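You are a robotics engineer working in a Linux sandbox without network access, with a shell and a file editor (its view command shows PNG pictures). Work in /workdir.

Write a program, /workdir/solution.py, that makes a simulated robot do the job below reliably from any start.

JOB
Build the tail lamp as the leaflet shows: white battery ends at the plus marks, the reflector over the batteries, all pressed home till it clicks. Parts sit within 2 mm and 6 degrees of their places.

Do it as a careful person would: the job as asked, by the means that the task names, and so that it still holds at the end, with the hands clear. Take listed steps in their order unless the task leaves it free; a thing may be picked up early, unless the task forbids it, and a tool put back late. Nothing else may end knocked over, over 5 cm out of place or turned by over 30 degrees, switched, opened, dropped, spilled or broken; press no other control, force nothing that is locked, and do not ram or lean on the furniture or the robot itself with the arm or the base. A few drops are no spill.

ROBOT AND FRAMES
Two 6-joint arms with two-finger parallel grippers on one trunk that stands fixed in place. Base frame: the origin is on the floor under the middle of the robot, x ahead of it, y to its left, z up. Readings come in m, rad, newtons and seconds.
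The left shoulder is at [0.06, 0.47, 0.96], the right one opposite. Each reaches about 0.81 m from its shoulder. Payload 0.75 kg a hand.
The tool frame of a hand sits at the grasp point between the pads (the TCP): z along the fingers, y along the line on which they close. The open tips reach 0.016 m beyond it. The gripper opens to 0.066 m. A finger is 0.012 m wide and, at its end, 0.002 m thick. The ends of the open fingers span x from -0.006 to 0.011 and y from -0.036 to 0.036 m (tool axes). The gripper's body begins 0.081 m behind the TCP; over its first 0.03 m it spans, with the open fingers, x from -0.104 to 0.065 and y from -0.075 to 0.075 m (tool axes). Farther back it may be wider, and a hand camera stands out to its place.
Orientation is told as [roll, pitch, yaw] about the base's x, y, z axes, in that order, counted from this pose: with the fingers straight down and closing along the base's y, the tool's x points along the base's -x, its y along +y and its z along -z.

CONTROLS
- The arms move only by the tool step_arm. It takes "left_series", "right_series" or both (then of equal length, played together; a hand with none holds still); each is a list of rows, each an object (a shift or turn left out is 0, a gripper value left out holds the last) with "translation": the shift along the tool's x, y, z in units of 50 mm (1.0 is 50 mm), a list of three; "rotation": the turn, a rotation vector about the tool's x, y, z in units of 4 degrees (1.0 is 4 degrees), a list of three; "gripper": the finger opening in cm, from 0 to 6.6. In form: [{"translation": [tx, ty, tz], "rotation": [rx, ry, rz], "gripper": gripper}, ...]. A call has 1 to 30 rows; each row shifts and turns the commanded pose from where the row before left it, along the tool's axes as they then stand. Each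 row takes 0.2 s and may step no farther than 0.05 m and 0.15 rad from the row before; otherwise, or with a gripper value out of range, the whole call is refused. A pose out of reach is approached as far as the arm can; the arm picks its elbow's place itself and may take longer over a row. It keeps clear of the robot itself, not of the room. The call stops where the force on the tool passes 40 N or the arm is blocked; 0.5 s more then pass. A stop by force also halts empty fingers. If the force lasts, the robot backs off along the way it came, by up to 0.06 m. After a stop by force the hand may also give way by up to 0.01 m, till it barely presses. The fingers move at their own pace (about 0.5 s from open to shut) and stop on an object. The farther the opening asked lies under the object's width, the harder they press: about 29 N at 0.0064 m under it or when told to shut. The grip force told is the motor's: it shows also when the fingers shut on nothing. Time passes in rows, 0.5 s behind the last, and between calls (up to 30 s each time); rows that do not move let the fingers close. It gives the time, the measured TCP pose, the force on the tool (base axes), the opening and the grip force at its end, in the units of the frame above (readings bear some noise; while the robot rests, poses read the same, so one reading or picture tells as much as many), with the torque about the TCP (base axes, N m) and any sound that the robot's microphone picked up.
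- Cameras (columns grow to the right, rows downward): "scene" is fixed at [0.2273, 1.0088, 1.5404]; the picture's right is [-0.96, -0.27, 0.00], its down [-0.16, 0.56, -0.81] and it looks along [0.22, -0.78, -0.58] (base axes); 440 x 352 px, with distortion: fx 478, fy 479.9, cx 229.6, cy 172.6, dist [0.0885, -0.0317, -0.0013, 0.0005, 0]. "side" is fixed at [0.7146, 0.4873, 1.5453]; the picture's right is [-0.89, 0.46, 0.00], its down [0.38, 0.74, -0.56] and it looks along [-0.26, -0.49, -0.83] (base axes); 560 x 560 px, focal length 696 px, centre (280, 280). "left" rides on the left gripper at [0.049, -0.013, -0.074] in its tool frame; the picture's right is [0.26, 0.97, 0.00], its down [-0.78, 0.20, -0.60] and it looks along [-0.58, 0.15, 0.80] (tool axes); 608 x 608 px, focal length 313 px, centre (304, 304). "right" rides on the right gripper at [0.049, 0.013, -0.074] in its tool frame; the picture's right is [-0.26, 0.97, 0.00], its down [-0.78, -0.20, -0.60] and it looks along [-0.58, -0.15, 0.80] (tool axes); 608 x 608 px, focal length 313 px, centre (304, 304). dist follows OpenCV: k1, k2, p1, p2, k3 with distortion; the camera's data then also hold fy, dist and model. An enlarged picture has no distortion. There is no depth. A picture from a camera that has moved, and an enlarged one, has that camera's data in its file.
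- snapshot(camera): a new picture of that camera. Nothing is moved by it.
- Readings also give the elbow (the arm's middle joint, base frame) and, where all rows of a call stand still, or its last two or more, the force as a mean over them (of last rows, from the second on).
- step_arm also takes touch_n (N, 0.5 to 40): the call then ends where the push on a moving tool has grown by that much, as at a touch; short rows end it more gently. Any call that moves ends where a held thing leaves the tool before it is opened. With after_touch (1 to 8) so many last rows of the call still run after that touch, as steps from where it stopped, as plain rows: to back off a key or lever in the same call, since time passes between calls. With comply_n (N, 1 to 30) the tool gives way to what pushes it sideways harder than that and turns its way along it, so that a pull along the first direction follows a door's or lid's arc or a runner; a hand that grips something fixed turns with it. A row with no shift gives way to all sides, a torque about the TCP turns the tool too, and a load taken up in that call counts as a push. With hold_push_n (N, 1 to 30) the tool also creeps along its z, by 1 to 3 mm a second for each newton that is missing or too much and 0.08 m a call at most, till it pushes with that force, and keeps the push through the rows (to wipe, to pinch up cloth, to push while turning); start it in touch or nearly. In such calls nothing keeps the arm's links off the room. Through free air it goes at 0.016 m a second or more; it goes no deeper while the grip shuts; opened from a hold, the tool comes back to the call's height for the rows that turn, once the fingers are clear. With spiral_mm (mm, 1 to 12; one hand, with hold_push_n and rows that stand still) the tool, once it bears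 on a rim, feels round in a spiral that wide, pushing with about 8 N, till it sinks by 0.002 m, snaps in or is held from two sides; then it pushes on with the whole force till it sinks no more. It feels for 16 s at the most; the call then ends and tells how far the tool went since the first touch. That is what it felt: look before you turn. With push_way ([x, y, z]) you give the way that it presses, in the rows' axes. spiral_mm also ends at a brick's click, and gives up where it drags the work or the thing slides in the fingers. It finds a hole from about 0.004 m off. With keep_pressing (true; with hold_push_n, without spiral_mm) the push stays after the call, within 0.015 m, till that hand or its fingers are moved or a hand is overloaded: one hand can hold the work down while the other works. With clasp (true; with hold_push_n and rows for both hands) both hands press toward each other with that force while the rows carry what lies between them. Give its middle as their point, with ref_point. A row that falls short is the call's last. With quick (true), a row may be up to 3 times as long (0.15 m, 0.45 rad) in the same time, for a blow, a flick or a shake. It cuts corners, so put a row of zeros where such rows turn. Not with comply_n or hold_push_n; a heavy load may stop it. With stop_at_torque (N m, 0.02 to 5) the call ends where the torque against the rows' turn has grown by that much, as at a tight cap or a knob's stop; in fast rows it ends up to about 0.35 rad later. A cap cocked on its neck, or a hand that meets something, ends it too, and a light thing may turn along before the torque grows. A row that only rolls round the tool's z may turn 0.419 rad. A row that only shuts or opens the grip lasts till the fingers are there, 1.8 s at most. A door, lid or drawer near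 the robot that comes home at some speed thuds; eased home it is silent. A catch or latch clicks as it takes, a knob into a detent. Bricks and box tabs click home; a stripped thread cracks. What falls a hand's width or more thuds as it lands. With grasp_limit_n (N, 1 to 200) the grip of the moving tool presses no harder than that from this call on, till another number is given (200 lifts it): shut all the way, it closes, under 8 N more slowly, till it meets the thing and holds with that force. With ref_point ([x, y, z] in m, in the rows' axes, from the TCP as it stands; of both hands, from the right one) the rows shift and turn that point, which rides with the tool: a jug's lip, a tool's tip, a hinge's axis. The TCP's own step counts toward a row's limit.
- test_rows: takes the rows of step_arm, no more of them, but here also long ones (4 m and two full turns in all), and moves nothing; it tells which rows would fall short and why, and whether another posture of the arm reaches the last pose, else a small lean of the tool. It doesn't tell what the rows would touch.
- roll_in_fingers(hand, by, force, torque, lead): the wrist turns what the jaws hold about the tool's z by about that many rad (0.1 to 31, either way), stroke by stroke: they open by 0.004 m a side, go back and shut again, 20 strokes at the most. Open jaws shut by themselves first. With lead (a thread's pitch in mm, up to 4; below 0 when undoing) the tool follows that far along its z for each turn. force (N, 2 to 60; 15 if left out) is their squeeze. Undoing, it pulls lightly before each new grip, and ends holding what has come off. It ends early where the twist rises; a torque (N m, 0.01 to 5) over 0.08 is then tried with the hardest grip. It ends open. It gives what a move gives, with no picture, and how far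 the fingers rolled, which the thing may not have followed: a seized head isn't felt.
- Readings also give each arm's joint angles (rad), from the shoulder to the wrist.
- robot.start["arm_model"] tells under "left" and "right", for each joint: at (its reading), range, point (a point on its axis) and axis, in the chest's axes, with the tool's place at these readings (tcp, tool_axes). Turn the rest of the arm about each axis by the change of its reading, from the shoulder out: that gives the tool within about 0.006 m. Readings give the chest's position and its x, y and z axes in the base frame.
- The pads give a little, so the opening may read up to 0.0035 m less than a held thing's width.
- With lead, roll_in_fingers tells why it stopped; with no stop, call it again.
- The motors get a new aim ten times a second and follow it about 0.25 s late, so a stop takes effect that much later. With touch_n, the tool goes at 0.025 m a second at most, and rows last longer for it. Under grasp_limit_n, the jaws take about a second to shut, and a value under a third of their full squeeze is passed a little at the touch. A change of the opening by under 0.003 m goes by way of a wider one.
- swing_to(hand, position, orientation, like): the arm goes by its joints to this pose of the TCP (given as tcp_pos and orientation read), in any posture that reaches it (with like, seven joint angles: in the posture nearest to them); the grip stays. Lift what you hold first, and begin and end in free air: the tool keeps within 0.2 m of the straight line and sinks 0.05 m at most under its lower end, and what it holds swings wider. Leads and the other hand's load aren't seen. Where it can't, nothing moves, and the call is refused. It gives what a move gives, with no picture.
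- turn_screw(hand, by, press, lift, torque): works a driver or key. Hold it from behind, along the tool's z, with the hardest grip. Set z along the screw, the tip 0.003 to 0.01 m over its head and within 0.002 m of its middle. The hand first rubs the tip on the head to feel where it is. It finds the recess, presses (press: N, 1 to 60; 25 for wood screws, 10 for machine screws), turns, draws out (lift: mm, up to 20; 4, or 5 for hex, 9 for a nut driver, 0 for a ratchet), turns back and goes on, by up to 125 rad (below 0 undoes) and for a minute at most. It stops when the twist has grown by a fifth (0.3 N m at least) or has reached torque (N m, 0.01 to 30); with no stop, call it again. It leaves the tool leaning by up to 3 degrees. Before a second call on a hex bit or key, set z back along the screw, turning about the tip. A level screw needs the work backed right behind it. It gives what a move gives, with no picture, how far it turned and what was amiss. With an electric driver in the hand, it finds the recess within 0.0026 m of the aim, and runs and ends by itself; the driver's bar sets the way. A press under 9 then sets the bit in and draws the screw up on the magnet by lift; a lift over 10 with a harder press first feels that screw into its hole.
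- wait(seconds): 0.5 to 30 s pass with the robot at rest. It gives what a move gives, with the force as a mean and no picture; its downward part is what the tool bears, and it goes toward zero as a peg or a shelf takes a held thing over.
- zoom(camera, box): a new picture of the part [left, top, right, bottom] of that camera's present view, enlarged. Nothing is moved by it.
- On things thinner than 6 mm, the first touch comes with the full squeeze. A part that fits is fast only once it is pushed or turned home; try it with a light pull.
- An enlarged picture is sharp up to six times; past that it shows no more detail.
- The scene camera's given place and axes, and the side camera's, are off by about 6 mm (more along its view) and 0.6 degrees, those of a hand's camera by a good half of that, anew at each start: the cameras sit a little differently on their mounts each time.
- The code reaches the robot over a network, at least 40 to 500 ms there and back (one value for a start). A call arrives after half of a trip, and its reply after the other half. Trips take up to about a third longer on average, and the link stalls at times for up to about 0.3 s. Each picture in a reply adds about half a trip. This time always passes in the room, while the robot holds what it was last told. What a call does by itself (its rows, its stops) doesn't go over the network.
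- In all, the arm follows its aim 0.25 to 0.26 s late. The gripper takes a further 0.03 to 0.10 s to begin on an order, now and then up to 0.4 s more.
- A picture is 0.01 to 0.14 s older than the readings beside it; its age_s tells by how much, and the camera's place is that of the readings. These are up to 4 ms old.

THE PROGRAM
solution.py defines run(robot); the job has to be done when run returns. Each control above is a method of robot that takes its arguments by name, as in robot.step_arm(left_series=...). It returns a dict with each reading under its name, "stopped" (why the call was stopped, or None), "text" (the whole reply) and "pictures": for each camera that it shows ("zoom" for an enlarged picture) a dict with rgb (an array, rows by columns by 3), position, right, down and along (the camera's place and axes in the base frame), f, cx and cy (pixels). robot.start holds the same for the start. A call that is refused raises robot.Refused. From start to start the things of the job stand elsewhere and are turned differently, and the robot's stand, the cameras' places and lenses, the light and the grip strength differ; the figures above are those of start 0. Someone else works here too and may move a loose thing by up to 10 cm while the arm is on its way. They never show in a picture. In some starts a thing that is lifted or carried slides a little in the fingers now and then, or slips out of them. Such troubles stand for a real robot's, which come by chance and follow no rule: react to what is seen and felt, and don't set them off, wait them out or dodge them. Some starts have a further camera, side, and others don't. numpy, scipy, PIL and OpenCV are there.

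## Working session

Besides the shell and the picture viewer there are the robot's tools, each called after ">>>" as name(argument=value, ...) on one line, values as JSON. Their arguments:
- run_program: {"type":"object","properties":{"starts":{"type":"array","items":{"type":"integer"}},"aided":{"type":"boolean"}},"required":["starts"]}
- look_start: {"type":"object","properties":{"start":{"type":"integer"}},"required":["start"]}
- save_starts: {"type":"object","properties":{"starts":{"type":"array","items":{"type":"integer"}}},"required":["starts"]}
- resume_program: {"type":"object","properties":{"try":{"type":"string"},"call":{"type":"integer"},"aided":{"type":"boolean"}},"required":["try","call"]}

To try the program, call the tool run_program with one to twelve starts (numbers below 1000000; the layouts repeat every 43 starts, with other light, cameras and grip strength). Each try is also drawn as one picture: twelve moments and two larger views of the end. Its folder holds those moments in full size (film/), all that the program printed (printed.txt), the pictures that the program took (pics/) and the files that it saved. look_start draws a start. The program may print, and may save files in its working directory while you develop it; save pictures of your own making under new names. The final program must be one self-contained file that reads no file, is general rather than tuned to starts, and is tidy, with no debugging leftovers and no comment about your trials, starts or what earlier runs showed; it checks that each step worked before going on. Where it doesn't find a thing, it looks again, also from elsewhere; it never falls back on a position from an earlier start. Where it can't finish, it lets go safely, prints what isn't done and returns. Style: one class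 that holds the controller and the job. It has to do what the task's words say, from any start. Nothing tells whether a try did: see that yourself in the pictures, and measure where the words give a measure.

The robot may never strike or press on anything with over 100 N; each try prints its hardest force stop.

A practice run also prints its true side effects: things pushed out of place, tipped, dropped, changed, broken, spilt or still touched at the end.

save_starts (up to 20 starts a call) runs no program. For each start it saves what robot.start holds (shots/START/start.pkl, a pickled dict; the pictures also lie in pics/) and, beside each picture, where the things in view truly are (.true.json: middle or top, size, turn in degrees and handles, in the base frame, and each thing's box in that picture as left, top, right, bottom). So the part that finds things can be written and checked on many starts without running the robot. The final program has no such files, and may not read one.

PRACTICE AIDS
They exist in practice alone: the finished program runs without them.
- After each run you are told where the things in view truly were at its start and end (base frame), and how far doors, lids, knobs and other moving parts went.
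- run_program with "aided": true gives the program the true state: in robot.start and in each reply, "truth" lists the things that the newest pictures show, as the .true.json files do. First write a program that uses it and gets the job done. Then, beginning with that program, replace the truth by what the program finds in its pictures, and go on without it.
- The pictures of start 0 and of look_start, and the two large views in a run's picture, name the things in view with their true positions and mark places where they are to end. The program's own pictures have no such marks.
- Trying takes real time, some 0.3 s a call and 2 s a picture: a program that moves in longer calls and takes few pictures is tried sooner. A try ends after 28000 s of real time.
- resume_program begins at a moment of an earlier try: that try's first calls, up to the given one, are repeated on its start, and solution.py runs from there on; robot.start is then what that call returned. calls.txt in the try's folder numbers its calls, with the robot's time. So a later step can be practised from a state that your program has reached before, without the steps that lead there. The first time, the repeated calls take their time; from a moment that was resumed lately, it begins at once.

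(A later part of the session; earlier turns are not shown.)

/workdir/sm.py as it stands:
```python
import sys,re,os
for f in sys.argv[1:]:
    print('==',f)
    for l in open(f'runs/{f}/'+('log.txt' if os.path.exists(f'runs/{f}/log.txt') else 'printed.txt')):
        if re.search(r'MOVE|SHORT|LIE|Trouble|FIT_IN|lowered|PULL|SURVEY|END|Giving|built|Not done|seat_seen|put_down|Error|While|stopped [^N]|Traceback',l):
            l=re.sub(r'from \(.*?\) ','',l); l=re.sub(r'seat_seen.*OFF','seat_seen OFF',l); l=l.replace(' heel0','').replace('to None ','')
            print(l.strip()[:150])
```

>>> run_program(starts=[14,15,18,17,2,0,16,13,19,9,6,1])

```text
start 14: the program ran to its end; ended at 647 s after 301 calls; force stops 0; side effects: none; picture: runs/026_start14/film.png
truly, at the start (base frame, m): lamp base middle [0.433, -0.043, 0.749], turned 106.0 degrees; mirror block middle [0.48, 0.059, 0.745], turned -132.0 degrees; white seal middle [0.422, 0.214, 0.759], turned -81.0 degrees; green battery middle [0.298, -0.104, 0.757], turned -86.0 degrees; green battery middle [0.343, -0.101, 0.757], turned 94.0 degrees; circuit board middle [0.334, 0.234, 0.763], turned -81.0 degrees; red lens middle [0.329, 0.026, 0.753], turned 95.0 degrees; red reflector middle [0.344, 0.171, 0.761], turned -81.0 degrees; ribbed board middle [0.387, 0.208, 0.749], turned -81.0 degrees; dome nut middle [0.526, 0.383, 0.756], turned -90.0 degrees; ribbed board middle [0.32, -0.103, 0.748], turned -86.0 degrees; amber reflector middle [0.63, 0.383, 0.78], turned 0.0 degrees; dome nut middle [0.526, 0.447, 0.756], turned -90.0 degrees; pedal end plate middle [0.576, 0.415, 0.759], turned -90.0 degrees; peg board middle [0.608, 0.415, 0.752], turned -90.0 degrees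; amber reflector middle [0.63, 0.447, 0.78], turned 0.0 degrees
truly, at the end (base frame, m): lamp base middle [0.403, 0.356, 0.749], turned 159.0 degrees; mirror block middle [0.371, 0.368, 0.759], turned -22.0 degrees; white seal middle [0.404, 0.356, 0.746], turned -21.0 degrees; green battery middle [0.429, 0.36, 0.754], turned 160.0 degrees; green battery middle [0.42, 0.336, 0.754], turned 161.0 degrees; circuit board middle [0.376, 0.366, 0.757], turned 159.0 degrees; red lens middle [0.403, 0.356, 0.761], turned 159.0 degrees; red reflector middle [0.428, 0.347, 0.775], turned -21.0 degrees; ribbed board middle [0.387, 0.208, 0.749], turned -81.0 degrees; dome nut middle [0.526, 0.383, 0.756], turned -90.0 degrees; dome nut middle [0.526, 0.447, 0.756], turned -90.0 degrees; dust cap middle [0.498, 0.57, 0.75], turned -90.0 degrees; pedal end plate middle [0.576, 0.415, 0.759], turned -90.0 degrees; ribbed board middle [0.318, -0.103, 0.748], turned -86.0 degrees; peg board middle [0.608, 0.415, 0.752], turned -90.0 degrees; amber reflector middle [0.63, 0.383, 0.78], turned 0.0 degrees
The lamp is built.
 troubles 0

start 15: the program ran to its end; ended at 940 s after 420 calls; force stops 0; side effects: none; picture: runs/026_start15/film.png
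truly, at the start (base frame, m): lamp base middle [0.293, -0.008, 0.749], turned -94.0 degrees; mirror block middle [0.203, 0.148, 0.745], turned -122.0 degrees; white seal middle [0.429, 0.146, 0.759], turned -88.0 degrees; green battery middle [0.291, -0.128, 0.757], turned -109.0 degrees; green battery middle [0.334, -0.143, 0.757], turned 71.0 degrees; circuit board middle [0.344, 0.177, 0.763], turned -88.0 degrees; red lens middle [0.457, -0.048, 0.753], turned -122.0 degrees; red reflector middle [0.346, 0.113, 0.761], turned -88.0 degrees; ribbed board middle [0.393, 0.145, 0.749], turned -88.0 degrees; ribbed board middle [0.313, -0.136, 0.748], turned -109.0 degrees; dome nut middle [0.476, 0.333, 0.756], turned -90.0 degrees; amber reflector middle [0.58, 0.333, 0.78], turned 0.0 degrees; pedal end plate middle [0.526, 0.365, 0.759], turned -90.0 degrees; dome nut middle [0.476, 0.397, 0.756], turned -90.0 degrees; leaflet middle [0.686, 0.06, 0.873], turned -100.0 degrees; peg board middle [0.558, 0.365, 0.752], turned -90.0 degrees
truly, at the end (base frame, m): lamp base middle [0.28, -0.022, 0.749], turned -98.0 degrees; mirror block middle [0.275, -0.056, 0.759], turned 82.0 degrees; white seal middle [0.223, 0.009, 0.741], turned -98.0 degrees; green battery middle [0.271, 0.003, 0.754], turned -98.0 degrees; green battery middle [0.296, -0.001, 0.754], turned -97.0 degrees; circuit board middle [0.276, -0.051, 0.757], turned -98.0 degrees; red lens middle [0.28, -0.022, 0.761], turned -98.0 degrees; red reflector middle [0.284, 0.004, 0.775], turned -98.0 degrees; dome nut middle [0.476, 0.397, 0.756], turned -90.0 degrees; dust cap middle [0.448, 0.52, 0.75], turned -90.0 degrees; dome nut middle [0.476, 0.333, 0.756], turned -90.0 degrees; ribbed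 board middle [0.315, -0.136, 0.748], turned -109.0 degrees; pedal end plate middle [0.526, 0.365, 0.759], turned -90.0 degrees; ribbed board middle [0.393, 0.145, 0.749], turned -88.0 degrees; amber reflector middle [0.58, 0.397, 0.78], turned 0.0 degrees; peg board middle [0.558, 0.365, 0.752], turned -90.0 degrees
The lamp is built.
 troubles 3

start 18: the program ran to its end; ended at 838 s after 363 calls; force stops 0; side effects: none; picture: runs/026_start18/film.png
truly, at the start (base frame, m): lamp base middle [0.514, 0.043, 0.749], turned 143.0 degrees; mirror block middle [0.254, -0.218, 0.745], turned -55.0 degrees; white seal middle [0.37, 0.022, 0.759], turned -96.0 degrees; green battery middle [0.329, -0.185, 0.757], turned -106.0 degrees; green battery middle [0.372, -0.198, 0.757], turned 74.0 degrees; circuit board middle [0.289, 0.064, 0.763], turned -96.0 degrees; red lens middle [0.486, -0.181, 0.753], turned 179.0 degrees; red reflector middle [0.283, 0.0, 0.761], turned -96.0 degrees; ribbed board middle [0.334, 0.026, 0.749], turned -96.0 degrees; ribbed board middle [0.351, -0.192, 0.748], turned -106.0 degrees; dome nut middle [0.526, 0.283, 0.756], turned -90.0 degrees; dome nut middle [0.526, 0.347, 0.756], turned -90.0 degrees; pedal end plate middle [0.576, 0.315, 0.759], turned -90.0 degrees; amber reflector middle [0.63, 0.283, 0.78], turned 0.0 degrees; leaflet middle [0.711, -0.025, 0.873], turned -94.0 degrees; peg board middle [0.608, 0.315, 0.752], turned -90.0 degrees
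truly, at the end (base frame, m): lamp base middle [0.353, -0.104, 0.749], turned 167.0 degrees; mirror block middle [0.319, -0.096, 0.759], turned -13.0 degrees; white seal middle [0.353, -0.104, 0.746], turned 167.0 degrees; green battery middle [0.378, -0.096, 0.755], turned 167.0 degrees; green battery middle [0.372, -0.121, 0.754], turned 168.0 degrees; circuit board middle [0.324, -0.097, 0.757], turned 166.0 degrees; red lens middle [0.353, -0.104, 0.761], turned 168.0 degrees; red reflector middle [0.378, -0.109, 0.775], turned 167.0 degrees; ribbed board middle [0.35, -0.191, 0.748], turned -106.0 degrees; dust cap middle [0.498, 0.47, 0.75], turned -90.0 degrees; dome nut middle [0.526, 0.347, 0.756], turned -90.0 degrees; dome nut middle [0.526, 0.283, 0.756], turned -90.0 degrees; pedal end plate middle [0.576, 0.315, 0.759], turned -90.0 degrees; amber reflector middle [0.63, 0.347, 0.78], turned 0.0 degrees; peg board middle [0.608, 0.315, 0.752], turned -90.0 degrees; amber reflector middle [0.63, 0.283, 0.78], turned 0.0 degrees
The lamp is built.
 troubles 1

start 17: the program ran to its end; ended at 1083 s after 432 calls; force stops 0; side effects: none; picture: runs/026_start17/film.png
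truly, at the start (base frame, m): lamp base middle [0.487, 0.059, 0.749], turned -116.0 degrees; mirror block middle [0.276, 0.029, 0.745], turned 38.0 degrees; white seal middle [0.363, 0.185, 0.759], turned -93.0 degrees; green battery middle [0.297, -0.095, 0.757], turned -71.0 degrees; green battery middle [0.34, -0.08, 0.757], turned 109.0 degrees; circuit board middle [0.281, 0.223, 0.763], turned -93.0 degrees; red lens middle [0.5, -0.122, 0.753], turned -67.0 degrees; red reflector middle [0.278, 0.159, 0.761], turned -93.0 degrees; ribbed board middle [0.327, 0.187, 0.749], turned -93.0 degrees; ribbed board middle [0.319, -0.088, 0.748], turned -71.0 degrees; dome nut middle [0.526, 0.383, 0.756], turned -90.0 degrees; dome nut middle [0.526, 0.447, 0.756], turned -90.0 degrees; pedal end plate middle [0.576, 0.415, 0.759], turned -90.0 degrees; amber reflector middle [0.63, 0.383, 0.78], turned 0.0 degrees; peg board middle [0.608, 0.415, 0.752], turned -90.0 degrees; amber reflector middle [0.63, 0.447, 0.78], turned 0.0 degrees
truly, at the end (base frame, m): lamp base middle [0.365, 0.004, 0.749], turned 180.0 degrees; mirror block middle [0.272, 0.028, 0.745], turned 40.0 degrees; white seal middle [0.363, 0.185, 0.759], turned -93.0 degrees; green battery middle [0.388, -0.009, 0.754], turned 178.0 degrees; green battery middle [0.388, 0.017, 0.755], turned 179.0 degrees; circuit board middle [0.316, 0.043, 0.751], turned 178.0 degrees; red lens middle [0.5, -0.122, 0.753], turned -67.0 degrees; red reflector middle [0.278, 0.159, 0.761], turned -93.0 degrees; ribbed board middle [0.327, 0.187, 0.749], turned -93.0 degrees; dome nut middle [0.526, 0.383, 0.756], turned -90.0 degrees; dome nut middle [0.526, 0.447, 0.756], turned -90.0 degrees; dust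 cap middle [0.498, 0.57, 0.75], turned -90.0 degrees; pedal end plate middle [0.576, 0.415, 0.759], turned -90.0 degrees; ribbed board middle [0.321, -0.087, 0.748], turned -71.0 degrees; peg board middle [0.608, 0.415, 0.752], turned -90.0 degrees; amber reflector middle [0.63, 0.383, 0.78], turned 0.0 degrees
Giving up: the circuit board could not be fitted.
Not done: circuit board, mirror block, seal, lens, reflector.
 troubles 14

start 2: the program ran to its end; ended at 725 s after 302 calls; force stops 0; side effects: none; picture: runs/026_start2/film.png
truly, at the start (base frame, m): lamp base middle [0.426, 0.121, 0.749], turned -5.0 degrees; mirror block middle [0.273, -0.094, 0.745], turned -164.0 degrees; white seal middle [0.536, 0.246, 0.759], turned -83.0 degrees; green battery middle [0.325, -0.006, 0.757], turned -80.0 degrees; green battery middle [0.369, 0.001, 0.757], turned 100.0 degrees; circuit board middle [0.448, 0.269, 0.763], turned -83.0 degrees; red lens middle [0.452, 0.004, 0.753], turned 81.0 degrees; red reflector middle [0.456, 0.206, 0.761], turned -83.0 degrees; dome nut middle [0.526, 0.433, 0.756], turned -90.0 degrees; ribbed board middle [0.347, -0.003, 0.748], turned -80.0 degrees; amber reflector middle [0.63, 0.433, 0.78], turned 0.0 degrees; pedal end plate middle [0.576, 0.465, 0.759], turned -90.0 degrees; dome nut middle [0.526, 0.497, 0.756], turned -90.0 degrees; ribbed board middle [0.5, 0.242, 0.749], turned -83.0 degrees; amber reflector middle [0.63, 0.497, 0.78], turned 0.0 degrees; peg board middle [0.608, 0.465, 0.752], turned -90.0 degrees
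truly, at the end (base frame, m): lamp base middle [0.457, 0.12, 0.749], turned -3.0 degrees; mirror block middle [0.492, 0.118, 0.759], turned 178.0 degrees; white seal middle [0.456, 0.119, 0.746], turned -3.0 degrees; green battery middle [0.433, 0.108, 0.755], turned -3.0 degrees; green battery middle [0.434, 0.134, 0.754], turned -3.0 degrees; circuit board middle [0.486, 0.118, 0.757], turned -2.0 degrees; red lens middle [0.457, 0.12, 0.761], turned -3.0 degrees; red reflector middle [0.431, 0.121, 0.775], turned -3.0 degrees; dome nut middle [0.526, 0.433, 0.756], turned -90.0 degrees; dome nut middle [0.526, 0.497, 0.756], turned -90.0 degrees; ribbed board middle [0.5, 0.242, 0.749], turned -83.0 degrees; pedal end plate middle [0.576, 0.465, 0.759], turned -90.0 degrees; amber reflector middle [0.63, 0.433, 0.78], turned 0.0 degrees; peg board middle [0.608, 0.465, 0.752], turned -90.0 degrees
The lamp is built.
 troubles 2

start 0: the program ran to its end; ended at 925 s after 390 calls; force stops 0; side effects: none; picture: runs/026_start0/film.png
truly, at the start (base frame, m): lamp base middle [0.572, 0.085, 0.749], turned -177.0 degrees; mirror block middle [0.425, -0.162, 0.745], turned -157.0 degrees; white seal middle [0.457, 0.208, 0.759], turned -111.0 degrees; green battery middle [0.368, 0.009, 0.757], turned -114.0 degrees; green battery middle [0.409, -0.01, 0.757], turned 66.0 degrees; circuit board middle [0.391, 0.27, 0.763], turned -111.0 degrees; red lens middle [0.564, -0.057, 0.753], turned -6.0 degrees; red reflector middle [0.368, 0.211, 0.761], turned -111.0 degrees; ribbed board middle [0.423, 0.221, 0.749], turned -111.0 degrees; ribbed board middle [0.389, 0.0, 0.748], turned -114.0 degrees; dome nut middle [0.626, 0.383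, 0.756], turned -90.0 degrees; dome nut middle [0.626, 0.447, 0.756], turned -90.0 degrees; pedal end plate middle [0.676, 0.415, 0.759], turned -90.0 degrees; amber reflector middle [0.73, 0.383, 0.78], turned 0.0 degrees; peg board middle [0.708, 0.415, 0.752], turned -90.0 degrees; dust cap middle [0.598, 0.57, 0.75], turned -90.0 degrees
truly, at the end (base frame, m): lamp base middle [0.402, 0.089, 0.749], turned 158.0 degrees; mirror block middle [0.37, 0.101, 0.759], turned -22.0 degrees; white seal middle [0.402, 0.089, 0.746], turned -22.0 degrees; green battery middle [0.419, 0.068, 0.755], turned 159.0 degrees; green battery middle [0.429, 0.092, 0.754], turned 158.0 degrees; circuit board middle [0.375, 0.099, 0.757], turned 158.0 degrees; red lens middle [0.402, 0.089, 0.761], turned 158.0 degrees; red reflector middle [0.426, 0.079, 0.775], turned 158.0 degrees; ribbed board middle [0.423, 0.221, 0.749], turned -111.0 degrees; dome nut middle [0.626, 0.383, 0.756], turned -90.0 degrees; dome nut middle [0.626, 0.447, 0.756], turned -90.0 degrees; dust cap middle [0.598, 0.57, 0.75], turned -90.0 degrees
The lamp is built.
 troubles 0

start 16: the program ran to its end; ended at 758 s after 316 calls; force stops 0; side effects: none; picture: runs/026_start16/film.png
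truly, at the start (base frame, m): lamp base middle [0.326, 0.064, 0.749], turned 109.0 degrees; mirror block middle [0.469, 0.212, 0.745], turned -13.0 degrees; white seal middle [0.367, 0.263, 0.759], turned -62.0 degrees; green battery middle [0.322, -0.076, 0.757], turned -77.0 degrees; green battery middle [0.366, -0.066, 0.757], turned 103.0 degrees; circuit board middle [0.277, 0.253, 0.763], turned -62.0 degrees; red lens middle [0.502, -0.019, 0.753], turned -41.0 degrees; red reflector middle [0.307, 0.197, 0.761], turned -62.0 degrees; ribbed board middle [0.344, -0.071, 0.748], turned -77.0 degrees; dome nut middle [0.526, 0.433, 0.756], turned -90.0 degrees; ribbed board middle [0.335, 0.246, 0.749], turned -62.0 degrees; amber reflector middle [0.63, 0.433, 0.78], turned 0.0 degrees; pedal end plate middle [0.576, 0.465, 0.759], turned -90.0 degrees; dome nut middle [0.526, 0.497, 0.756], turned -90.0 degrees; peg board middle [0.608, 0.465, 0.752], turned -90.0 degrees; amber reflector middle [0.63, 0.497, 0.78], turned 0.0 degrees
truly, at the end (base frame, m): lamp base middle [0.332, 0.013, 0.749], turned 18.0 degrees; mirror block middle [0.365, 0.024, 0.759], turned 19.0 degrees; white seal middle [0.331, 0.013, 0.746], turned 18.0 degrees; green battery middle [0.314, -0.007, 0.754], turned 18.0 degrees; green battery middle [0.306, 0.018, 0.755], turned 18.0 degrees; circuit board middle [0.359, 0.022, 0.757], turned 18.0 degrees; red lens middle [0.332, 0.013, 0.761], turned 18.0 degrees; red reflector middle [0.307, 0.005, 0.775], turned -162.0 degrees; ribbed board middle [0.335, 0.246, 0.749], turned -62.0 degrees; dome nut middle [0.526, 0.433, 0.756], turned -90.0 degrees; dome nut middle [0.526, 0.497, 0.756], turned -90.0 degrees; pedal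 end plate middle [0.576, 0.465, 0.759], turned -90.0 degrees; dust cap middle [0.498, 0.62, 0.75], turned -90.0 degrees; ribbed board middle [0.346, -0.07, 0.748], turned -77.0 degrees; amber reflector middle [0.63, 0.433, 0.78], turned 0.0 degrees; peg board middle [0.608, 0.465, 0.752], turned -90.0 degrees
The lamp is built.
 troubles 0

start 13: the program ran to its end; ended at 1079 s after 448 calls; force stops 0; side effects: none; picture: runs/026_start13/film.png
truly, at the start (base frame, m): lamp base middle [0.53, -0.026, 0.749], turned -147.0 degrees; mirror block middle [0.418, 0.089, 0.745], turned -110.0 degrees; white seal middle [0.385, 0.2, 0.759], turned -117.0 degrees; green battery middle [0.319, -0.017, 0.757], turned -56.0 degrees; green battery middle [0.357, 0.008, 0.757], turned 124.0 degrees; circuit board middle [0.327, 0.269, 0.763], turned -117.0 degrees; red lens middle [0.534, -0.137, 0.753], turned 11.0 degrees; red reflector middle [0.297, 0.212, 0.761], turned -117.0 degrees; ribbed board middle [0.353, 0.217, 0.749], turned -117.0 degrees; dome nut middle [0.526, 0.383, 0.756], turned -90.0 degrees; pedal end plate middle [0.576, 0.415, 0.759], turned -90.0 degrees; amber reflector middle [0.63, 0.383, 0.78], turned 0.0 degrees; dome nut middle [0.526, 0.447, 0.756], turned -90.0 degrees; ribbed board middle [0.338, -0.004, 0.748], turned -56.0 degrees; peg board middle [0.608, 0.415, 0.752], turned -90.0 degrees; amber reflector middle [0.63, 0.447, 0.78], turned 0.0 degrees
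truly, at the end (base frame, m): lamp base middle [0.419, 0.05, 0.749], turned 102.0 degrees; mirror block middle [0.412, 0.084, 0.759], turned -78.0 degrees; white seal middle [0.419, 0.049, 0.746], turned -78.0 degrees; green battery middle [0.411, 0.024, 0.754], turned 102.0 degrees; green battery middle [0.436, 0.03, 0.754], turned 103.0 degrees; circuit board middle [0.413, 0.078, 0.757], turned 102.0 degrees; red lens middle [0.419, 0.05, 0.761], turned 102.0 degrees; red reflector middle [0.424, 0.024, 0.775], turned -78.0 degrees; ribbed board middle [0.353, 0.217, 0.749], turned -117.0 degrees; dome nut middle [0.526, 0.383, 0.756], turned -90.0 degrees; dome nut middle [0.526, 0.447, 0.756], turned -90.0 degrees; dust cap middle [0.498, 0.57, 0.75], turned -90.0 degrees; pedal end plate middle [0.576, 0.415, 0.759], turned -90.0 degrees; peg board middle [0.608, 0.415, 0.752], turned -90.0 degrees; amber reflector middle [0.63, 0.383, 0.78], turned 0.0 degrees; amber reflector middle [0.63, 0.447, 0.78], turned 0.0 degrees
The lamp is built.
 troubles 2

start 19: the program ran to its end; ended at 1062 s after 466 calls; force stops 0; side effects: none; picture: runs/026_start19/film.png
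truly, at the start (base frame, m): lamp base middle [0.529, -0.056, 0.749], turned 0.0 degrees; mirror block middle [0.519, 0.064, 0.745], turned 7.0 degrees; white seal middle [0.426, 0.108, 0.759], turned -83.0 degrees; green battery middle [0.374, -0.08, 0.757], turned -110.0 degrees; green battery middle [0.417, -0.095, 0.757], turned 70.0 degrees; circuit board middle [0.338, 0.131, 0.763], turned -83.0 degrees; red lens middle [0.517, -0.177, 0.753], turned 113.0 degrees; red reflector middle [0.346, 0.067, 0.761], turned -83.0 degrees; ribbed board middle [0.395, -0.087, 0.748], turned -110.0 degrees; ribbed board middle [0.39, 0.103, 0.749], turned -83.0 degrees
truly, at the end (base frame, m): lamp base middle [0.379, 0.241, 0.749], turned 179.0 degrees; mirror block middle [0.344, 0.241, 0.759], turned 179.0 degrees; white seal middle [0.379, 0.241, 0.746], turned -1.0 degrees; green battery middle [0.402, 0.228, 0.755], turned 178.0 degrees; green battery middle [0.402, 0.254, 0.755], turned -180.0 degrees; circuit board middle [0.35, 0.241, 0.757], turned 180.0 degrees; red lens middle [0.379, 0.241, 0.761], turned 179.0 degrees; red reflector middle [0.404, 0.24, 0.776], turned 0.0 degrees; dust cap middle [0.548, 0.47, 0.75], turned -90.0 degrees; dome nut middle [0.576, 0.347, 0.756], turned -90.0 degrees; ribbed board middle [0.39, 0.103, 0.749], turned -83.0 degrees; dome nut middle [0.576, 0.283, 0.756], turned -90.0 degrees; ribbed board middle [0.394, -0.087, 0.748], turned -110.0 degrees; pedal end plate middle [0.626, 0.315, 0.759], turned -90.0 degrees
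The lamp is built.
 troubles 2

start 9: the program ran to its end; ended at 779 s after 336 calls; force stops 0; side effects: none; picture: runs/026_start9/film.png
truly, at the start (base frame, m): lamp base middle [0.529, 0.061, 0.749], turned 172.0 degrees; mirror block middle [0.296, 0.125, 0.745], turned -143.0 degrees; white seal middle [0.559, 0.233, 0.759], turned -90.0 degrees; green battery middle [0.319, -0.029, 0.757], turned -111.0 degrees; green battery middle [0.361, -0.045, 0.757], turned 69.0 degrees; circuit board middle [0.475, 0.267, 0.763], turned -90.0 degrees; red lens middle [0.521, -0.052, 0.753], turned 13.0 degrees; red reflector middle [0.475, 0.203, 0.761], turned -90.0 degrees; ribbed board middle [0.34, -0.037, 0.748], turned -111.0 degrees; ribbed board middle [0.523, 0.233, 0.749], turned -90.0 degrees; dome nut middle [0.576, 0.383, 0.756], turned -90.0 degrees; pedal end plate middle [0.626, 0.415, 0.759], turned -90.0 degrees; amber reflector middle [0.68, 0.383, 0.78], turned 0.0 degrees; peg board middle [0.658, 0.415, 0.752], turned -90.0 degrees
truly, at the end (base frame, m): lamp base middle [0.391, 0.066, 0.749], turned 61.0 degrees; mirror block middle [0.408, 0.096, 0.759], turned -119.0 degrees; white seal middle [0.391, 0.066, 0.746], turned -119.0 degrees; green battery middle [0.391, 0.04, 0.755], turned 61.0 degrees; green battery middle [0.368, 0.052, 0.754], turned 61.0 degrees; circuit board middle [0.405, 0.091, 0.757], turned 61.0 degrees; red lens middle [0.391, 0.066, 0.761], turned 61.0 degrees; red reflector middle [0.378, 0.043, 0.775], turned -120.0 degrees; dome nut middle [0.576, 0.383, 0.756], turned -90.0 degrees; ribbed board middle [0.523, 0.233, 0.749], turned -90.0 degrees; dome nut middle [0.576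, 0.447, 0.756], turned -90.0 degrees; dust cap middle [0.548, 0.57, 0.75], turned -90.0 degrees; pedal end plate middle [0.626, 0.415, 0.759], turned -90.0 degrees; ribbed board middle [0.343, -0.038, 0.748], turned -110.0 degrees
The lamp is built.
 troubles 1

start 6: the program ran to its end; ended at 674 s after 302 calls; force stops 0; side effects: none; picture: runs/026_start6/film.png
truly, at the start (base frame, m): lamp base middle [0.596, 0.017, 0.749], turned 139.0 degrees; mirror block middle [0.406, 0.2, 0.745], turned 171.0 degrees; white seal middle [0.575, 0.261, 0.759], turned -57.0 degrees; green battery middle [0.379, -0.093, 0.757], turned -111.0 degrees; green battery middle [0.421, -0.109, 0.757], turned 69.0 degrees; circuit board middle [0.486, 0.244, 0.763], turned -57.0 degrees; red lens middle [0.548, -0.129, 0.753], turned -95.0 degrees; red reflector middle [0.521, 0.19, 0.761], turned -57.0 degrees; ribbed board middle [0.4, -0.101, 0.748], turned -111.0 degrees; ribbed board middle [0.545, 0.241, 0.749], turned -57.0 degrees
truly, at the end (base frame, m): lamp base middle [0.378, 0.102, 0.756], turned 57.0 degrees; mirror block middle [0.406, 0.2, 0.745], turned 171.0 degrees; white seal middle [0.575, 0.261, 0.759], turned -57.0 degrees; green battery middle [0.353, 0.09, 0.751], turned 58.0 degrees; green battery middle [0.375, 0.076, 0.747], turned 59.0 degrees; circuit board middle [0.392, 0.127, 0.748], turned 57.0 degrees; red lens middle [0.548, -0.129, 0.753], turned -95.0 degrees; red reflector middle [0.521, 0.19, 0.761], turned -57.0 degrees; ribbed board middle [0.545, 0.241, 0.749], turned -57.0 degrees; ribbed board middle [0.399, -0.1, 0.748], turned -111.0 degrees; dome nut middle [0.626, 0.383, 0.756], turned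 -90.0 degrees; dome nut middle [0.626, 0.447, 0.756], turned -90.0 degrees; dust cap middle [0.598, 0.57, 0.75], turned -90.0 degrees
Giving up: not found: base.
Not done: mirror block, seal, lens, reflector.
 troubles 1

start 1: the program ran to its end; ended at 831 s after 330 calls; force stops 0; side effects: none; picture: runs/026_start1/film.png
truly, at the start (base frame, m): lamp base middle [0.445, 0.005, 0.749], turned 179.0 degrees; mirror block middle [0.604, 0.024, 0.745], turned -86.0 degrees; white seal middle [0.529, 0.197, 0.759], turned -64.0 degrees; green battery middle [0.286, -0.055, 0.757], turned -91.0 degrees; green battery middle [0.331, -0.056, 0.757], turned 89.0 degrees; circuit board middle [0.439, 0.19, 0.763], turned -64.0 degrees; red lens middle [0.505, -0.169, 0.753], turned 45.0 degrees; red reflector middle [0.468, 0.133, 0.761], turned -64.0 degrees; ribbed board middle [0.497, 0.181, 0.749], turned -64.0 degrees; ribbed board middle [0.309, -0.055, 0.748], turned -91.0 degrees; dome nut middle [0.576, 0.333, 0.756], turned -90.0 degrees; dome nut middle [0.576, 0.397, 0.756], turned -90.0 degrees
truly, at the end (base frame, m): lamp base middle [0.307, 0.025, 0.749], turned 6.0 degrees; mirror block middle [0.341, 0.029, 0.759], turned 4.0 degrees; white seal middle [0.306, 0.025, 0.746], turned 6.0 degrees; green battery middle [0.285, 0.01, 0.754], turned 4.0 degrees; green battery middle [0.282, 0.036, 0.755], turned 5.0 degrees; circuit board middle [0.335, 0.028, 0.757], turned 4.0 degrees; red lens middle [0.307, 0.025, 0.761], turned 5.0 degrees; red reflector middle [0.281, 0.023, 0.775], turned -175.0 degrees; dome nut middle [0.576, 0.397, 0.756], turned -90.0 degrees; dome nut middle [0.576, 0.333, 0.756],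 turned -90.0 degrees; ribbed board middle [0.497, 0.181, 0.749], turned -64.0 degrees; ribbed board middle [0.311, -0.056, 0.748], turned -91.0 degrees; pedal end plate middle [0.626, 0.365, 0.759], turned -90.0 degrees
The lamp is built.
 troubles 0
```

```bash
cd /workdir; ls runs/026_start6 | grep -v jpg; grep -A70 -m1 "MOVE circuit" runs/026_start6/log.txt | cut -c1-200 | head -60; echo; grep -A150 -m1 "MOVE seal" runs/026_start15/log.txt | grep -v "tip \[.*F" | cut -c1-200 | head -90
```

```text
calls.txt
film
film.png
log.txt
pics
printed.txt
raw.pkl
solution.py
 186 MOVE circuit board left x0 yaw-90 lean-0 heel0 w38 from (477 247 755.7 -57°) to None clock 408.8
 188   sight base far True 0.41/1216[-1.1 -0.4  0.1 -0.6  0.3  0. ] 0.41/1216[ 0.3 -0.7  0.1 -0.3 -0.1  0.2] (386 43 738.1 -120°)
 190   sight circuit board far True 0.57/379[-0.9 -0.   0.4 -0.2 -0.2  0. ] 0.57/379[ 0.1  1.7  0.4 -0.4 -0.2  3.4] (477 247 756.6 -57°)
 192    home True 1 [ 0.6  1.3 -1.2  0.3  0.1  0.1] q3 1.53
 193   sight circuit board near True 0.54/344[-0.1 -0.2 -0.6  0.   0.1  0.1] (476 247 756.3 -57°)
 194    grip 52.0 -> 51.9
 196    home True 2 [ 0.2 -0.6 -0.3 -0.2  0.5  0.2] q3 1.54
 197       tip [475.9 248.5 754.9] F [-5.3  2.5  2.1]
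 198    grip 0.0 -> 37.0
 200   held 0.56/319[-0.1  0.2  1.   0.1  2.9  0.2] width 37.0
 202   cmp 0.55/320[ 0.1 -0.1  0.1 -0.2  0.1  0. ] 0.40/711[-0.3 -0.2 -0.1  0.1 -0.   0. ] REL [-2.8  1.1 19.2  0.1  0.8  0.2]
 203    home True 1 [ 0.1  1.1 -1.8  0.6 -0.1 -0.5] q3 1.07
 211    home True 7 [-0.   0.3  1.4  0.2  0.1  0.2] q3 1.07
 212   cmp 0.51/320[-0.   0.   0.  -0.1  0.1  0. ] 0.40/644[-0.1 -0.   0.1 -0.1  0.   0. ] REL [ 0.6  0.8  7.1 -0.2 -0.1 -0.2]
 213       rel [-1.3 -1.1  1.6 -0.7  0.2 -0.4] F [-4.9  5.7  3.3] want [ 0.  10.9  0.   0.   0.   0. ] got [-0.9  8.1  3.6 -1.9 -1.8 -3.5]
 213   lowered [-1.3 -1.1  1.6]
 214   cmp 0.54/320[ 0.  -0.1  0.1  0.   0.  -0. ] 0.43/651[-0.8 -0.7 -0.2 -0.1 -0.  -0.6] REL [-0.5 -0.3  1.9 -0.6  0.2  0.1]
      [call 215 heard snap stopped None ]
 215    bear 6 z 750.8 [ 3.9 -7.   9.3]
 218    grip 39.5 -> 39.1
 219       tip [371.2  20.5 769.5] F [-0.3 -1.9 -4.7]
 220  FIT_IN None seated True clock 484.4
 220 MOVE mirror block left x0 yaw180 lean-0 heel0 w37 from (398 203 738.3 -9°) to None clock 484.4
 222   sight base far False 0.08/969[ 1.8 -6.5 -0.4  0.6 -0.8  3.4] 0.08/1133[ 4.   3.1  5.7  0.8 -0.7  3.3] (386 44 738.6 -120°)
 224   sight base far False 0.03/1044[-0.1  1.1 -1.8 -0.1  0.8  1.8] 0.02/1341[-1.1 -4.   0.9  0.3 -0.4 -0.8] (386 44 738.6 -120°)
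Trouble: the base is not where it was.
 226    grip 47.9 -> 40.0
 227       tip [367.6  13.6 883.8] F [ 2.2 -3.2 -4.8]
 232   cand base 0.08/1657 0.09/1683 0.03/1395 0.05/1467 0.04/1604 0.03/1670 | 
      [call 233 heard thud stopped None ]
 235   cand base 0.10/1386 0.10/1419 | 
 241   cand base 0.07/1515 0.08/1603 | 
 244   cand base 0.11/1410 0.12/1518 | 
 258   cand base 0.10/1580 0.10/1656 | 
 261   cand base 0.12/1390 0.12/1370 | 
 264   cand base 0.14/1557 0.13/1586 | 
 269   cand base 0.10/1371 0.10/1414 | 
 272   cand base 0.08/1503 0.10/1404 | 
 293   cand base 0.10/1578 0.10/1568 | 
 296   cand base 0.11/1407 0.12/1350 | 
 299   cand base 0.12/1542 0.12/1574 | 
 301 SURVEY baseNone table 738.8 clock 669.5
Giving up: not found: base.
Not done: mirror block, seal, lens, reflector.
 302 END clock 673.6

 253 MOVE seal left x0 yaw180 lean-0 heel0 w58 from (434 144 757.8 -88°) to None clock 564.1
 255   sight base far True 0.52/1194[-0.4  0.2 -0.1 -0.2  0.2  0.1] 0.51/1187[-3.4 -0.7 -0.1  0.4 -0.1 -7.6] (297 -5 738.5 -98°)
 257   sight seal far True 0.66/661[-0.8  0.9  0.1 -0.2  0.4  0.1] 0.66/661[ 0.2 -0.1  0.1  0.2  0.2  1.8] (434 145 757.9 -88°)
 259   sight seal near True 0.61/621[-0.1  0.2  0.1 -0.1 -0.2  0. ] (435 145 757.9 -88°)
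 264    home True 5 [ 0.3  0.1 -0.8 -0.1 -0.1  0.1] q3 1.41
 266    grip 0.0 -> 56.7
 268   held 0.54/589[-0.1 -0.   0.5 -0.4 -0.   0.1] width 56.7
 270   cmp 0.60/589[-0.  0. -0. -0. -0. -0.] 0.51/1010[ 0.1 -0.4  0.2 -0.3 -0.2 -0.2] REL [-1.7  1.9 18.9  0.6 -0.   0.1]
 273    home True 2 [ 0.5 -0.   1.4  0.6 -0.2  0.2] q3 1.18
 274   cmp 0.52/589[ 0.  -0.   0.1  0.1  0.   0. ] 0.50/886[-0.   0.4  0.1  0.1  0.1  0. ] REL [-1.8  0.3  9.7 -0.6  0.2 -0.3]
 275       rel [-2.4  0.7  6.8 -0.5  0.2 -0.2] F [-2.   5.9  3.4] want [0.  9.5 0.  0.  0.  0. ] got [-0.6  5.4  0.2 -1.2 -4.6  0.1]
 275   lowered [-2.4  0.7  6.8]
 277    grip 64.0 -> 64.0
 279    home True 2 [   0.1   -1.9   -0.1   -1.5 -179.8   -0. ] q3 1.17
 280      shove [  0.1   7.1   0.1 -10.9   0.1  -4.9] from [-0.1  1.9  7.1] to [-0.3 -3.1  6.9]
 281   LIE seal [-3.3 -0.7  1.2 -4.   0.  -0.1] tip [ 0.3 -4.1  7. ] 0.38 0.48 (298 -5 738.7 -98°)
 284   seat_seen 0.51/1001[ 0.1 -0.2 -0.2 -0.1 -0.1 -0. ] 0.70/199[ 0.4 -0.4 -0.6 -0.2  0.5  0. ] 0.68/285[ 0.5 -0.3 -2.3 -3.8  0.4  0. ] 0.35/658[ 0.8  0.5  2.4  2.  -0.1  0. ] 0.66/202[ 0.4 -0.4 -0.
 286  FIT_IN None seated True clock 639.4
 286 MOVE lens right x0 yaw0 lean8 heel0 w58 from (463 -49 738.3 -121°) to None clock 639.4
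 289   sight base far True 0.38/1645[ 0.1  0.5 -0.3  0.7 -0.1 -0.2] 0.19/1814[-1.6  1.9 -6.2 -0.8  2.6 -4.6] (299 -5 738.2 -98°)
 291   sight lens far True 0.67/645[ 0.1 -0.2  0.9 -0.1  0.1 -0.1] 0.67/645[ 1.5 -0.5  0.9  0.1  0.1 -1.4] (463 -49 739.0 -121°)
 293   sight lens near True 0.62/644[ 0.2  0.1 -0.4 -0.1  0.  -0. ] (462 -49 738.7 -121°)
 295    grip 0.0 -> 57.4
 297   held 0.62/638[ 0.3  0.1  0.3  0.  -0.1 -0.5] width 57.4
 299   cmp 0.57/638[ 0.  0.  0.  0. -0. -0.] 0.39/229[ 0.1  0.1  0.1  0.   0.  -0. ] REL [ 0.7  2.1 16.7  0.2 -0.1  0.1]
 301    home True 1 [-0.6 -1.  -0.1 -0.2 -0.   0.3] q3 1.39
 302   cmp 0.56/638[ 0.  -0.   0.1  0.  -0.1 -0.1] 0.34/235[ 0.1  0.   0.1  0.  -0.  -0. ] REL [-3.3  1.4  8.7  0.2 -0.1 -0.4]
 303       rel [-2.7  1.2  3.4  0.2 -0.3 -0.3] F [-0.7 -2.9  4. ] want [ 0.  12.5  0.   0.   0.   0. ] got [ 0.5 10.4 -0.1 -1.2 -7.  -0.2]
 303   lowered [-2.7  1.2  3.4]
 305    grip 64.0 -> 64.1
 306      shove [  5.4   7.5   5.4 -10.5   5.4  -4.5] from [-5.4  1.5 24.5] to [ 0.8 -4.7 21.7]
 307   LIE lens [-4.6 -0.6  0.2  0.1 -3.1 -0.1] tip [ 0.8 -2.8 21.8] 0.60 0.35 (297 -5 738.5 -98°)
 308    grip 0.0 -> 57.9
 309      shove [9.6 0. ] from [ 1.1 -2.2 22.2] to [ 7.2 -3.6 21.8]
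 310    grip 64.0 -> 64.2
 311   LIE lens [-3.8 -0.6  0.3  0.  -3.1  0. ] tip [ 5.   0.2 21.4] 0.59 0.30 (293 -10 738.5 -98°)
 312      shove [-5.  -9.2 -5.   8.8 -5.   2.8] from [ 5.   0.2 21.4] to [ 0.1  2.7 20.4]
 313   LIE lens [-4.3  0.3  0.6  0.5 -3.6 -0.6] tip [ 1.8 -0.7 20.4] 0.49 0.32 (297 -9 738.5 -96°)
 314    grip 0.0 -> 57.9
 315      shove [9.3 0. ] from [ 2.1 -1.7 20.6] to [ 9.6 -4.4 20.3]
 316    grip 64.0 -> 64.3
 317   LIE lens [-4.2 -0.6  0.3  0.  -3.1  0.1] tip [ 4.   0.9 20.3] 0.60 0.32 (293 -15 738.6 -97°)
 318      shove [-4.   8.1 -4.  -9.9 -4.  -3.9] from [ 4.   0.9 20.3] to [ 0.4 -4.7 20.1]
 319   LIE lens [-5.2 -0.8  0.2  0.  -3.1  0.2] tip [ 1.6 -1.1 20.2] 0.60 0.33 (289 -13 738.5 -99°)
 320    grip 0.0 -> 58.1
 321      shove [10.2  0. ] from [-0.3 -0.4 20.5] to [ 8.1 -2.  20.6]
 322    grip 64.0 -> 64.1
 323   LIE lens [-3.7 -0.5  0.4 -0.  -3.1  0.4] tip [ 2.1 -0.1 20.6] 0.59 0.33 (287 -19 738.7 -99°)
 324      shove [-2.1 -8.9 -2.1  9.1 -2.1  3.1] from [ 2.1 -0.1 20.6] to [ 0.2  2.8 20.7]
 325   LIE lens [-4.3  0.4  0.3  0.1 -3.1  0.1] tip [ 1.4 -0.2 20.7] 0.55 0.28 (290 -19 738.7 -97°)
 326    grip 0.0 -> 58.3
 327      shove [9.3 0. ] from [ 1.1 -0.4 20.8] to [ 9.2 -2.8 21. ]
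 328    grip 64.0 -> 64.1
 329   LIE lens [-2.7 -0.6  2.   0.  -1.1 -0. ] tip [ 3.9  0.1 21.1] 0.58 0.32 (288 -24 738.7 -97°)
 331  FIT_IN raised seated False clock 744.9
Trouble: the lens is not down in its place.
 333    grip 72.1 -> 64.1
 334 MOVE lens right x0 yaw0 lean-0 heel0 w58 from (288 -22 748.0 -97°) to (441 -74 739.0 -140°) clock 749.7
 336   sight lens far True 0.63/638[-0.1  0.1 -0.1  0.  -0.1  0.1] 0.63/638[ 0.9 -0.9 -0.1  0.1 -1.4 -7.2] (288 -22 747.8 -97°)
 338   sight lens near True 0.60/626[ 0.  -0.2  0.1  0.1 -0.1 -0.1] (287 -21 747.9 -97°)
 342    home True 4 [ 0.6 -0.5  0.4  0.3 -0.  -0. ] q3 1.32
 344    grip 0.0 -> 56.9
 346   held 0.54/621[0.1 0.1 0.3 0.  0.2 0.4] width 56.9
 346  put_down (441 -74 739.0 -140°)
 348   held 0.58/621[-0.  -0.   0.  -0.  -0.1 -0. ] width 56.9
 351    home True 3 [-0.4 -0.4 -0.2  0.4  0.2  0. ] q3 1.03
 354    grip 68.0 -> 66.0
 357   sight lens far True 0.65/638[-0.6 -0.  -0.7  0.2  0.2  0. ] 0.65/638[ 0.8  0.  -0.7  0.2  0.2 -5. ] (443 -72 738.4 -140°)
 357 MOVE lens right x0 yaw0 lean-0 heel0 w58 from (443 -72 738.4 -140°) to None clock 795.1
 359   sight base far False 0.30/1664[-6.3  2.4 -8.5  1.6  1.7  0.2] 0.15/1703[ 1.2 -2.3 -1.6 -0.4  0.   0. ] (288 -24 738.7 -97°)
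 361   sight base far True 0.40/1732[-3.7  0.3 -0.6  0.4  0.  -0.1] 0.17/1868[-0.6 -2.9 -3.6 -2.4 -0.3 -0.9] (289 -21 738.0 -97°)
 363   sight lens far True 0.67/638[ 0.1 -0.1  0.   0.3  0.1  0. ] 0.67/638[ 1.5 -0.1  0.   0.3  0.2 -5. ] (443 -72 738.6 -140°)
 365   sight lens near True 0.62/629[ 0.2  0.3  0.2 -0.2 -0.1 -0.1] (443 -73 738.8 -140°)
 366    home True 1 [ 0.9  0.5 -0.4 -0.   0.1  0.1] q3 1.01
 368    grip 0.0 -> 57.2
 370   held 0.59/618[ 0.4 -0.   0.  -0.3 -0.  -0.1] width 57.2
 372   cmp 0.55/618[ 0.1  0.   0.   0.  -0.  -0. ] 0.48/227[-0.1  0.1  0.2  0.   0.1 -0.1] REL [ 2.5  1.6 18.   0.4 -0.2 -0.1]
 373    home True 1 [-1.3 -1.4 -0.3 -0.3 -0.   0.1] q3 1.35
 375    home True 1 [ 0.   0.3 -0.5  0.1  0.   0. ] q3 1.32
 376   cmp 0.56/618[-0.  0.  0.  0.  0. -0.] 0.51/193[ 0.2 -0.  -0.  -0.   0.  -0. ] REL [-4.   0.1  9.2 -0.1 -0.1 -0. ]
 377       rel [-2.9 -0.2  2.6 -0.3 -0.6  0. ] F [-3.2 -4.   4.3] want [ 0.  13.9  0.   0.   0.   0. ] got [ 0.2 16.  -5.9 -0.8  0.2  0.4]
 377   lowered [-2.9 -0.2  2.6]
 379    grip 64.0 -> 64.1
 380      shove [ 4.9  9.1  4.9 -8.9  4.9 -2.9] from [-4.9 -0.1 21.2] to [-0.1 -3.6 22.2]
 381   LIE lens [-2.  -0.6  0.1 -0.1 -3.1  0.1] tip [ 0.2 -1.  22.3] 0.57 0.48 (286 -20 738.5 -98°)
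 382    grip 0.0 -> 58.0
 383      shove [7. 0.] from [-1.7 -0.1 22.3] to [ 5.  -0.2 24. ]
 384    grip 64.0 -> 64.0
 385   LIE lens [ 1.1  0.2  1.  -0.1 -0.1  0.3] tip [ 1.7  0.5 24.8] 0.56 0.50 (285 -23 738.5 -98°)
 386    grip 0.0 -> 57.6
```

```bash
cd /workdir; python3 sm.py 026_start17 | sed -n '1,70p'; grep -H -B3 "Trouble" runs/026_start{18,2,13,19,9}/log.txt | cut -c10-190; grep -H SHORT runs/026*/log.txt | cut -c10-220
```

```text
== 026_start17
56 SURVEY base(492 62 741.4 -115°) battery(302 -93 758.5 -70°) battery(344 -78 758.6 110°) circuit board(283 224 758.5 -93°) mirror block(280 31 740.5
56 MOVE base right x30 yaw0 lean32 w58 to (369 41 740.9 -120°) clock 89.8
Trouble: the base can't be made out from close by.
63 MOVE base left x-15 yaw180 lean16 w58 to (354 41 740.0 -80°) clock 119.6
Trouble: the base is not where it was.
99 SURVEY base(515 139 739.0 -115°) table 738.3 clock 214.8
99 MOVE base left x0 yaw0 lean-0 w58 to (369 11 738.3 180°) clock 214.8
110  put_down (369 11 738.3 180°)
[call 111 heard None stopped stopped in row 8 (left hand): the held thing left the tool; the commanded pose is now the measured one ]
Trouble: the base is not in the fingers.
140 SURVEY base(485 115 738.0 -127°) table 737.3 clock 322.8
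140 MOVE base left x0 yaw180 lean-0 w58 to (369 11 737.3 180°) clock 322.8
Trouble: the fingers didn't get round the base.
151 MOVE base left x0 yaw0 lean8 w58 to (369 11 738.3 180°) clock 365.7
162  put_down (369 11 738.3 180°)
172 MOVE battery right x0 yaw0 lean8 w14 clock 416.6
198   lowered [1.1 0.9 7.8]
207  FIT_IN None seated True clock 500.6
207 MOVE battery left x0 yaw0 lean16 w14 clock 500.6
227   lowered [ 0.3 -1.6  7.7]
234  FIT_IN None seated True clock 561.2
234 MOVE circuit board left x0 yaw-90 lean-0 w38 clock 561.2
[call 246 heard None stopped stopped in row 19 (left hand): the held thing left the tool; the commanded pose is now the measured one ]
246  FIT_IN raised seated False clock 593.8
Trouble: the circuit board is not in the fingers.
278 SURVEY circuit board(319 42 745.9 179°) table 739.1 clock 657.4
278 MOVE circuit board left x0 yaw-90 lean8 w38 clock 657.4
Trouble: the fingers didn't get round the circuit board.
296 MOVE circuit board left x0 yaw90 lean-8 w38 clock 707.2
Trouble: the fingers didn't get round the circuit board.
315 MOVE circuit board left x0 yaw-90 lean16 w38 clock 758.4
Trouble: the fingers didn't get round the circuit board.
332 MOVE circuit board left x0 yaw90 lean-0 w38 clock 803.5
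Trouble: the fingers didn't get round the circuit board.
351 MOVE circuit board left x0 yaw90 lean8 w38 clock 857.3
Trouble: the fingers didn't get round the circuit board.
366 MOVE circuit board left x0 yaw-90 lean8 w38 clock 897.1
Trouble: the fingers didn't get round the circuit board.
381 MOVE circuit board left x0 yaw90 lean-0 w38 clock 938.7
Trouble: the fingers didn't get round the circuit board.
396 MOVE circuit board left x0 yaw-90 lean-0 w38 clock 982.1
Trouble: the fingers didn't get round the circuit board.
412 MOVE circuit board left x0 yaw90 lean8 w38 clock 1026.1
Trouble: the fingers didn't get round the circuit board.
Giving up: the circuit board could not be fitted.
Not done: circuit board, mirror block, seal, lens, reflector.
432 END clock 1083.0
start18/log.txt- 254   LIE seal [-0.6  0.3  3.8  0.4 -2.8  0.2] tip [ 6.9 -0.2  7.9] 0.49 0.36 (352 -110 738.2 166°)
start18/log.txt- 255       tip [ 345.5 -107.2  770.2] F [ 2.5  3.6 -4.5]
start18/log.txt- 256  FIT_IN raised seated False clock 602.7
start18/log.txt:Trouble: the seal is not down in its place.

start2/log.txt- 213   LIE seal [  3.9   2.2  -5.2 -11.   -4.1   0.6] tip [-1.9  2.9  8.8] 0.34 0.30 (452 123 740.1 -2°)
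start2/log.txt- 214       tip [449.9 125.7 769.4] F [ 0.1  0.  -4.9]
start2/log.txt- 215  FIT_IN raised seated False clock 502.8
start2/log.txt:Trouble: the seal is not down in its place.

start2/log.txt- 221   sight base far True 0.37/1380[-5.3  0.4 -0.1 -0.6 -0.7 -0. ] 0.46/1360[ 0.2 -0.5  0.4  0.5 -0.9 -2.1] (449 123 740.3 -2°)
start2/log.txt- 224   sight seal far True 0.39/723[ 0.8  0.5 -0.2  2.4 -3.2 -0.5] 0.43/651[-4.3  2.  -1.7  0.9  0.1 -2.1] (456 120 738.2 178°)
start2/log.txt- 226   sight seal near False 0.33/622[ 2.2 -1.6 -1.2  0.9  0.6  0.1] 0.20/714[-0.2  6.8  1.1  0.8  2.1  1.9] (456 120 738.2 178°)
start2/log.txt:Trouble: the seal can't be made out from close by.

start13/log.txt- 274   LIE seal [-2.6 -0.4  3.8  0.  -2.9 -0.1] tip [ 1.2 -0.3  6.3] 0.46 0.39 (428 9 737.0 101°)
start13/log.txt- 275       tip [424.6  12.2 761. ] F [ 1.2 -0.4 -5.4]
start13/log.txt- 276  FIT_IN raised seated False clock 633.8
start13/log.txt:Trouble: the seal is not down in its place.

start13/log.txt- 331   LIE seal [-1.6 -0.6  3.7  0.2 -2.9  0. ] tip [5.2 0.3 6.5] 0.56 0.45 (419 33 736.1 103°)
start13/log.txt- 332       tip [416.9  38.2 763.7] F [ 2.7 -2.5 -3.4]
start13/log.txt- 333  FIT_IN raised seated False clock 786.3
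start13/log.txt:Trouble: the seal is not down in its place.

start19/log.txt-  51 MOVE battery right x0 yaw180 lean24 heel0 w14 from (365 -84 757.7 -109°) to None clock 79.8
start19/log.txt-  53   sight base far False 0.04/1489[-6.8  4.7 -0.3  0.9  0.7  3.9] 0.24/1540[ 3.3 -0.1  0.4  0.4 -2.8  0.2] (520 -61 740.1 -0°)
start19/log.txt-  55   sight base far False 0.02/1420[ 0.3 11.3 -2.2  0.7  1.   0.3] 0.02/1654[-3.4 -4.5 -1.5  0.7  0.1 -5.9] (520 -61 740.1 -0°)
start19/log.txt:Trouble: the base is not where it was.

start19/log.txt- 383   held 0.68/200[-0.3 -0.1  0.2 -0.   0.2  0.1] width 42.9
start19/log.txt-      [call 384 heard None stopped stopped in row 18 (left hand): the held thing left the tool; the commanded pose is now the measured one ]
start19/log.txt- 384  FIT_IN raised seated False clock 907.1
start19/log.txt:Trouble: the reflector is not in the fingers.

start9/log.txt-  57   sight base near True 0.44/1474[-0.  -0.3  0.3  0.  -0.   0. ] (533 52 740.7 171°)
start9/log.txt-  59    home True 2 [-0.9  0.8  0.3  0.   0.3 -0.3] q3 1.02
start9/log.txt-  60       tip [504.1  56.6 742.5] F [-8.3  9.1  5.5]
start9/log.txt:Trouble: the fingers didn't get round the base.
```

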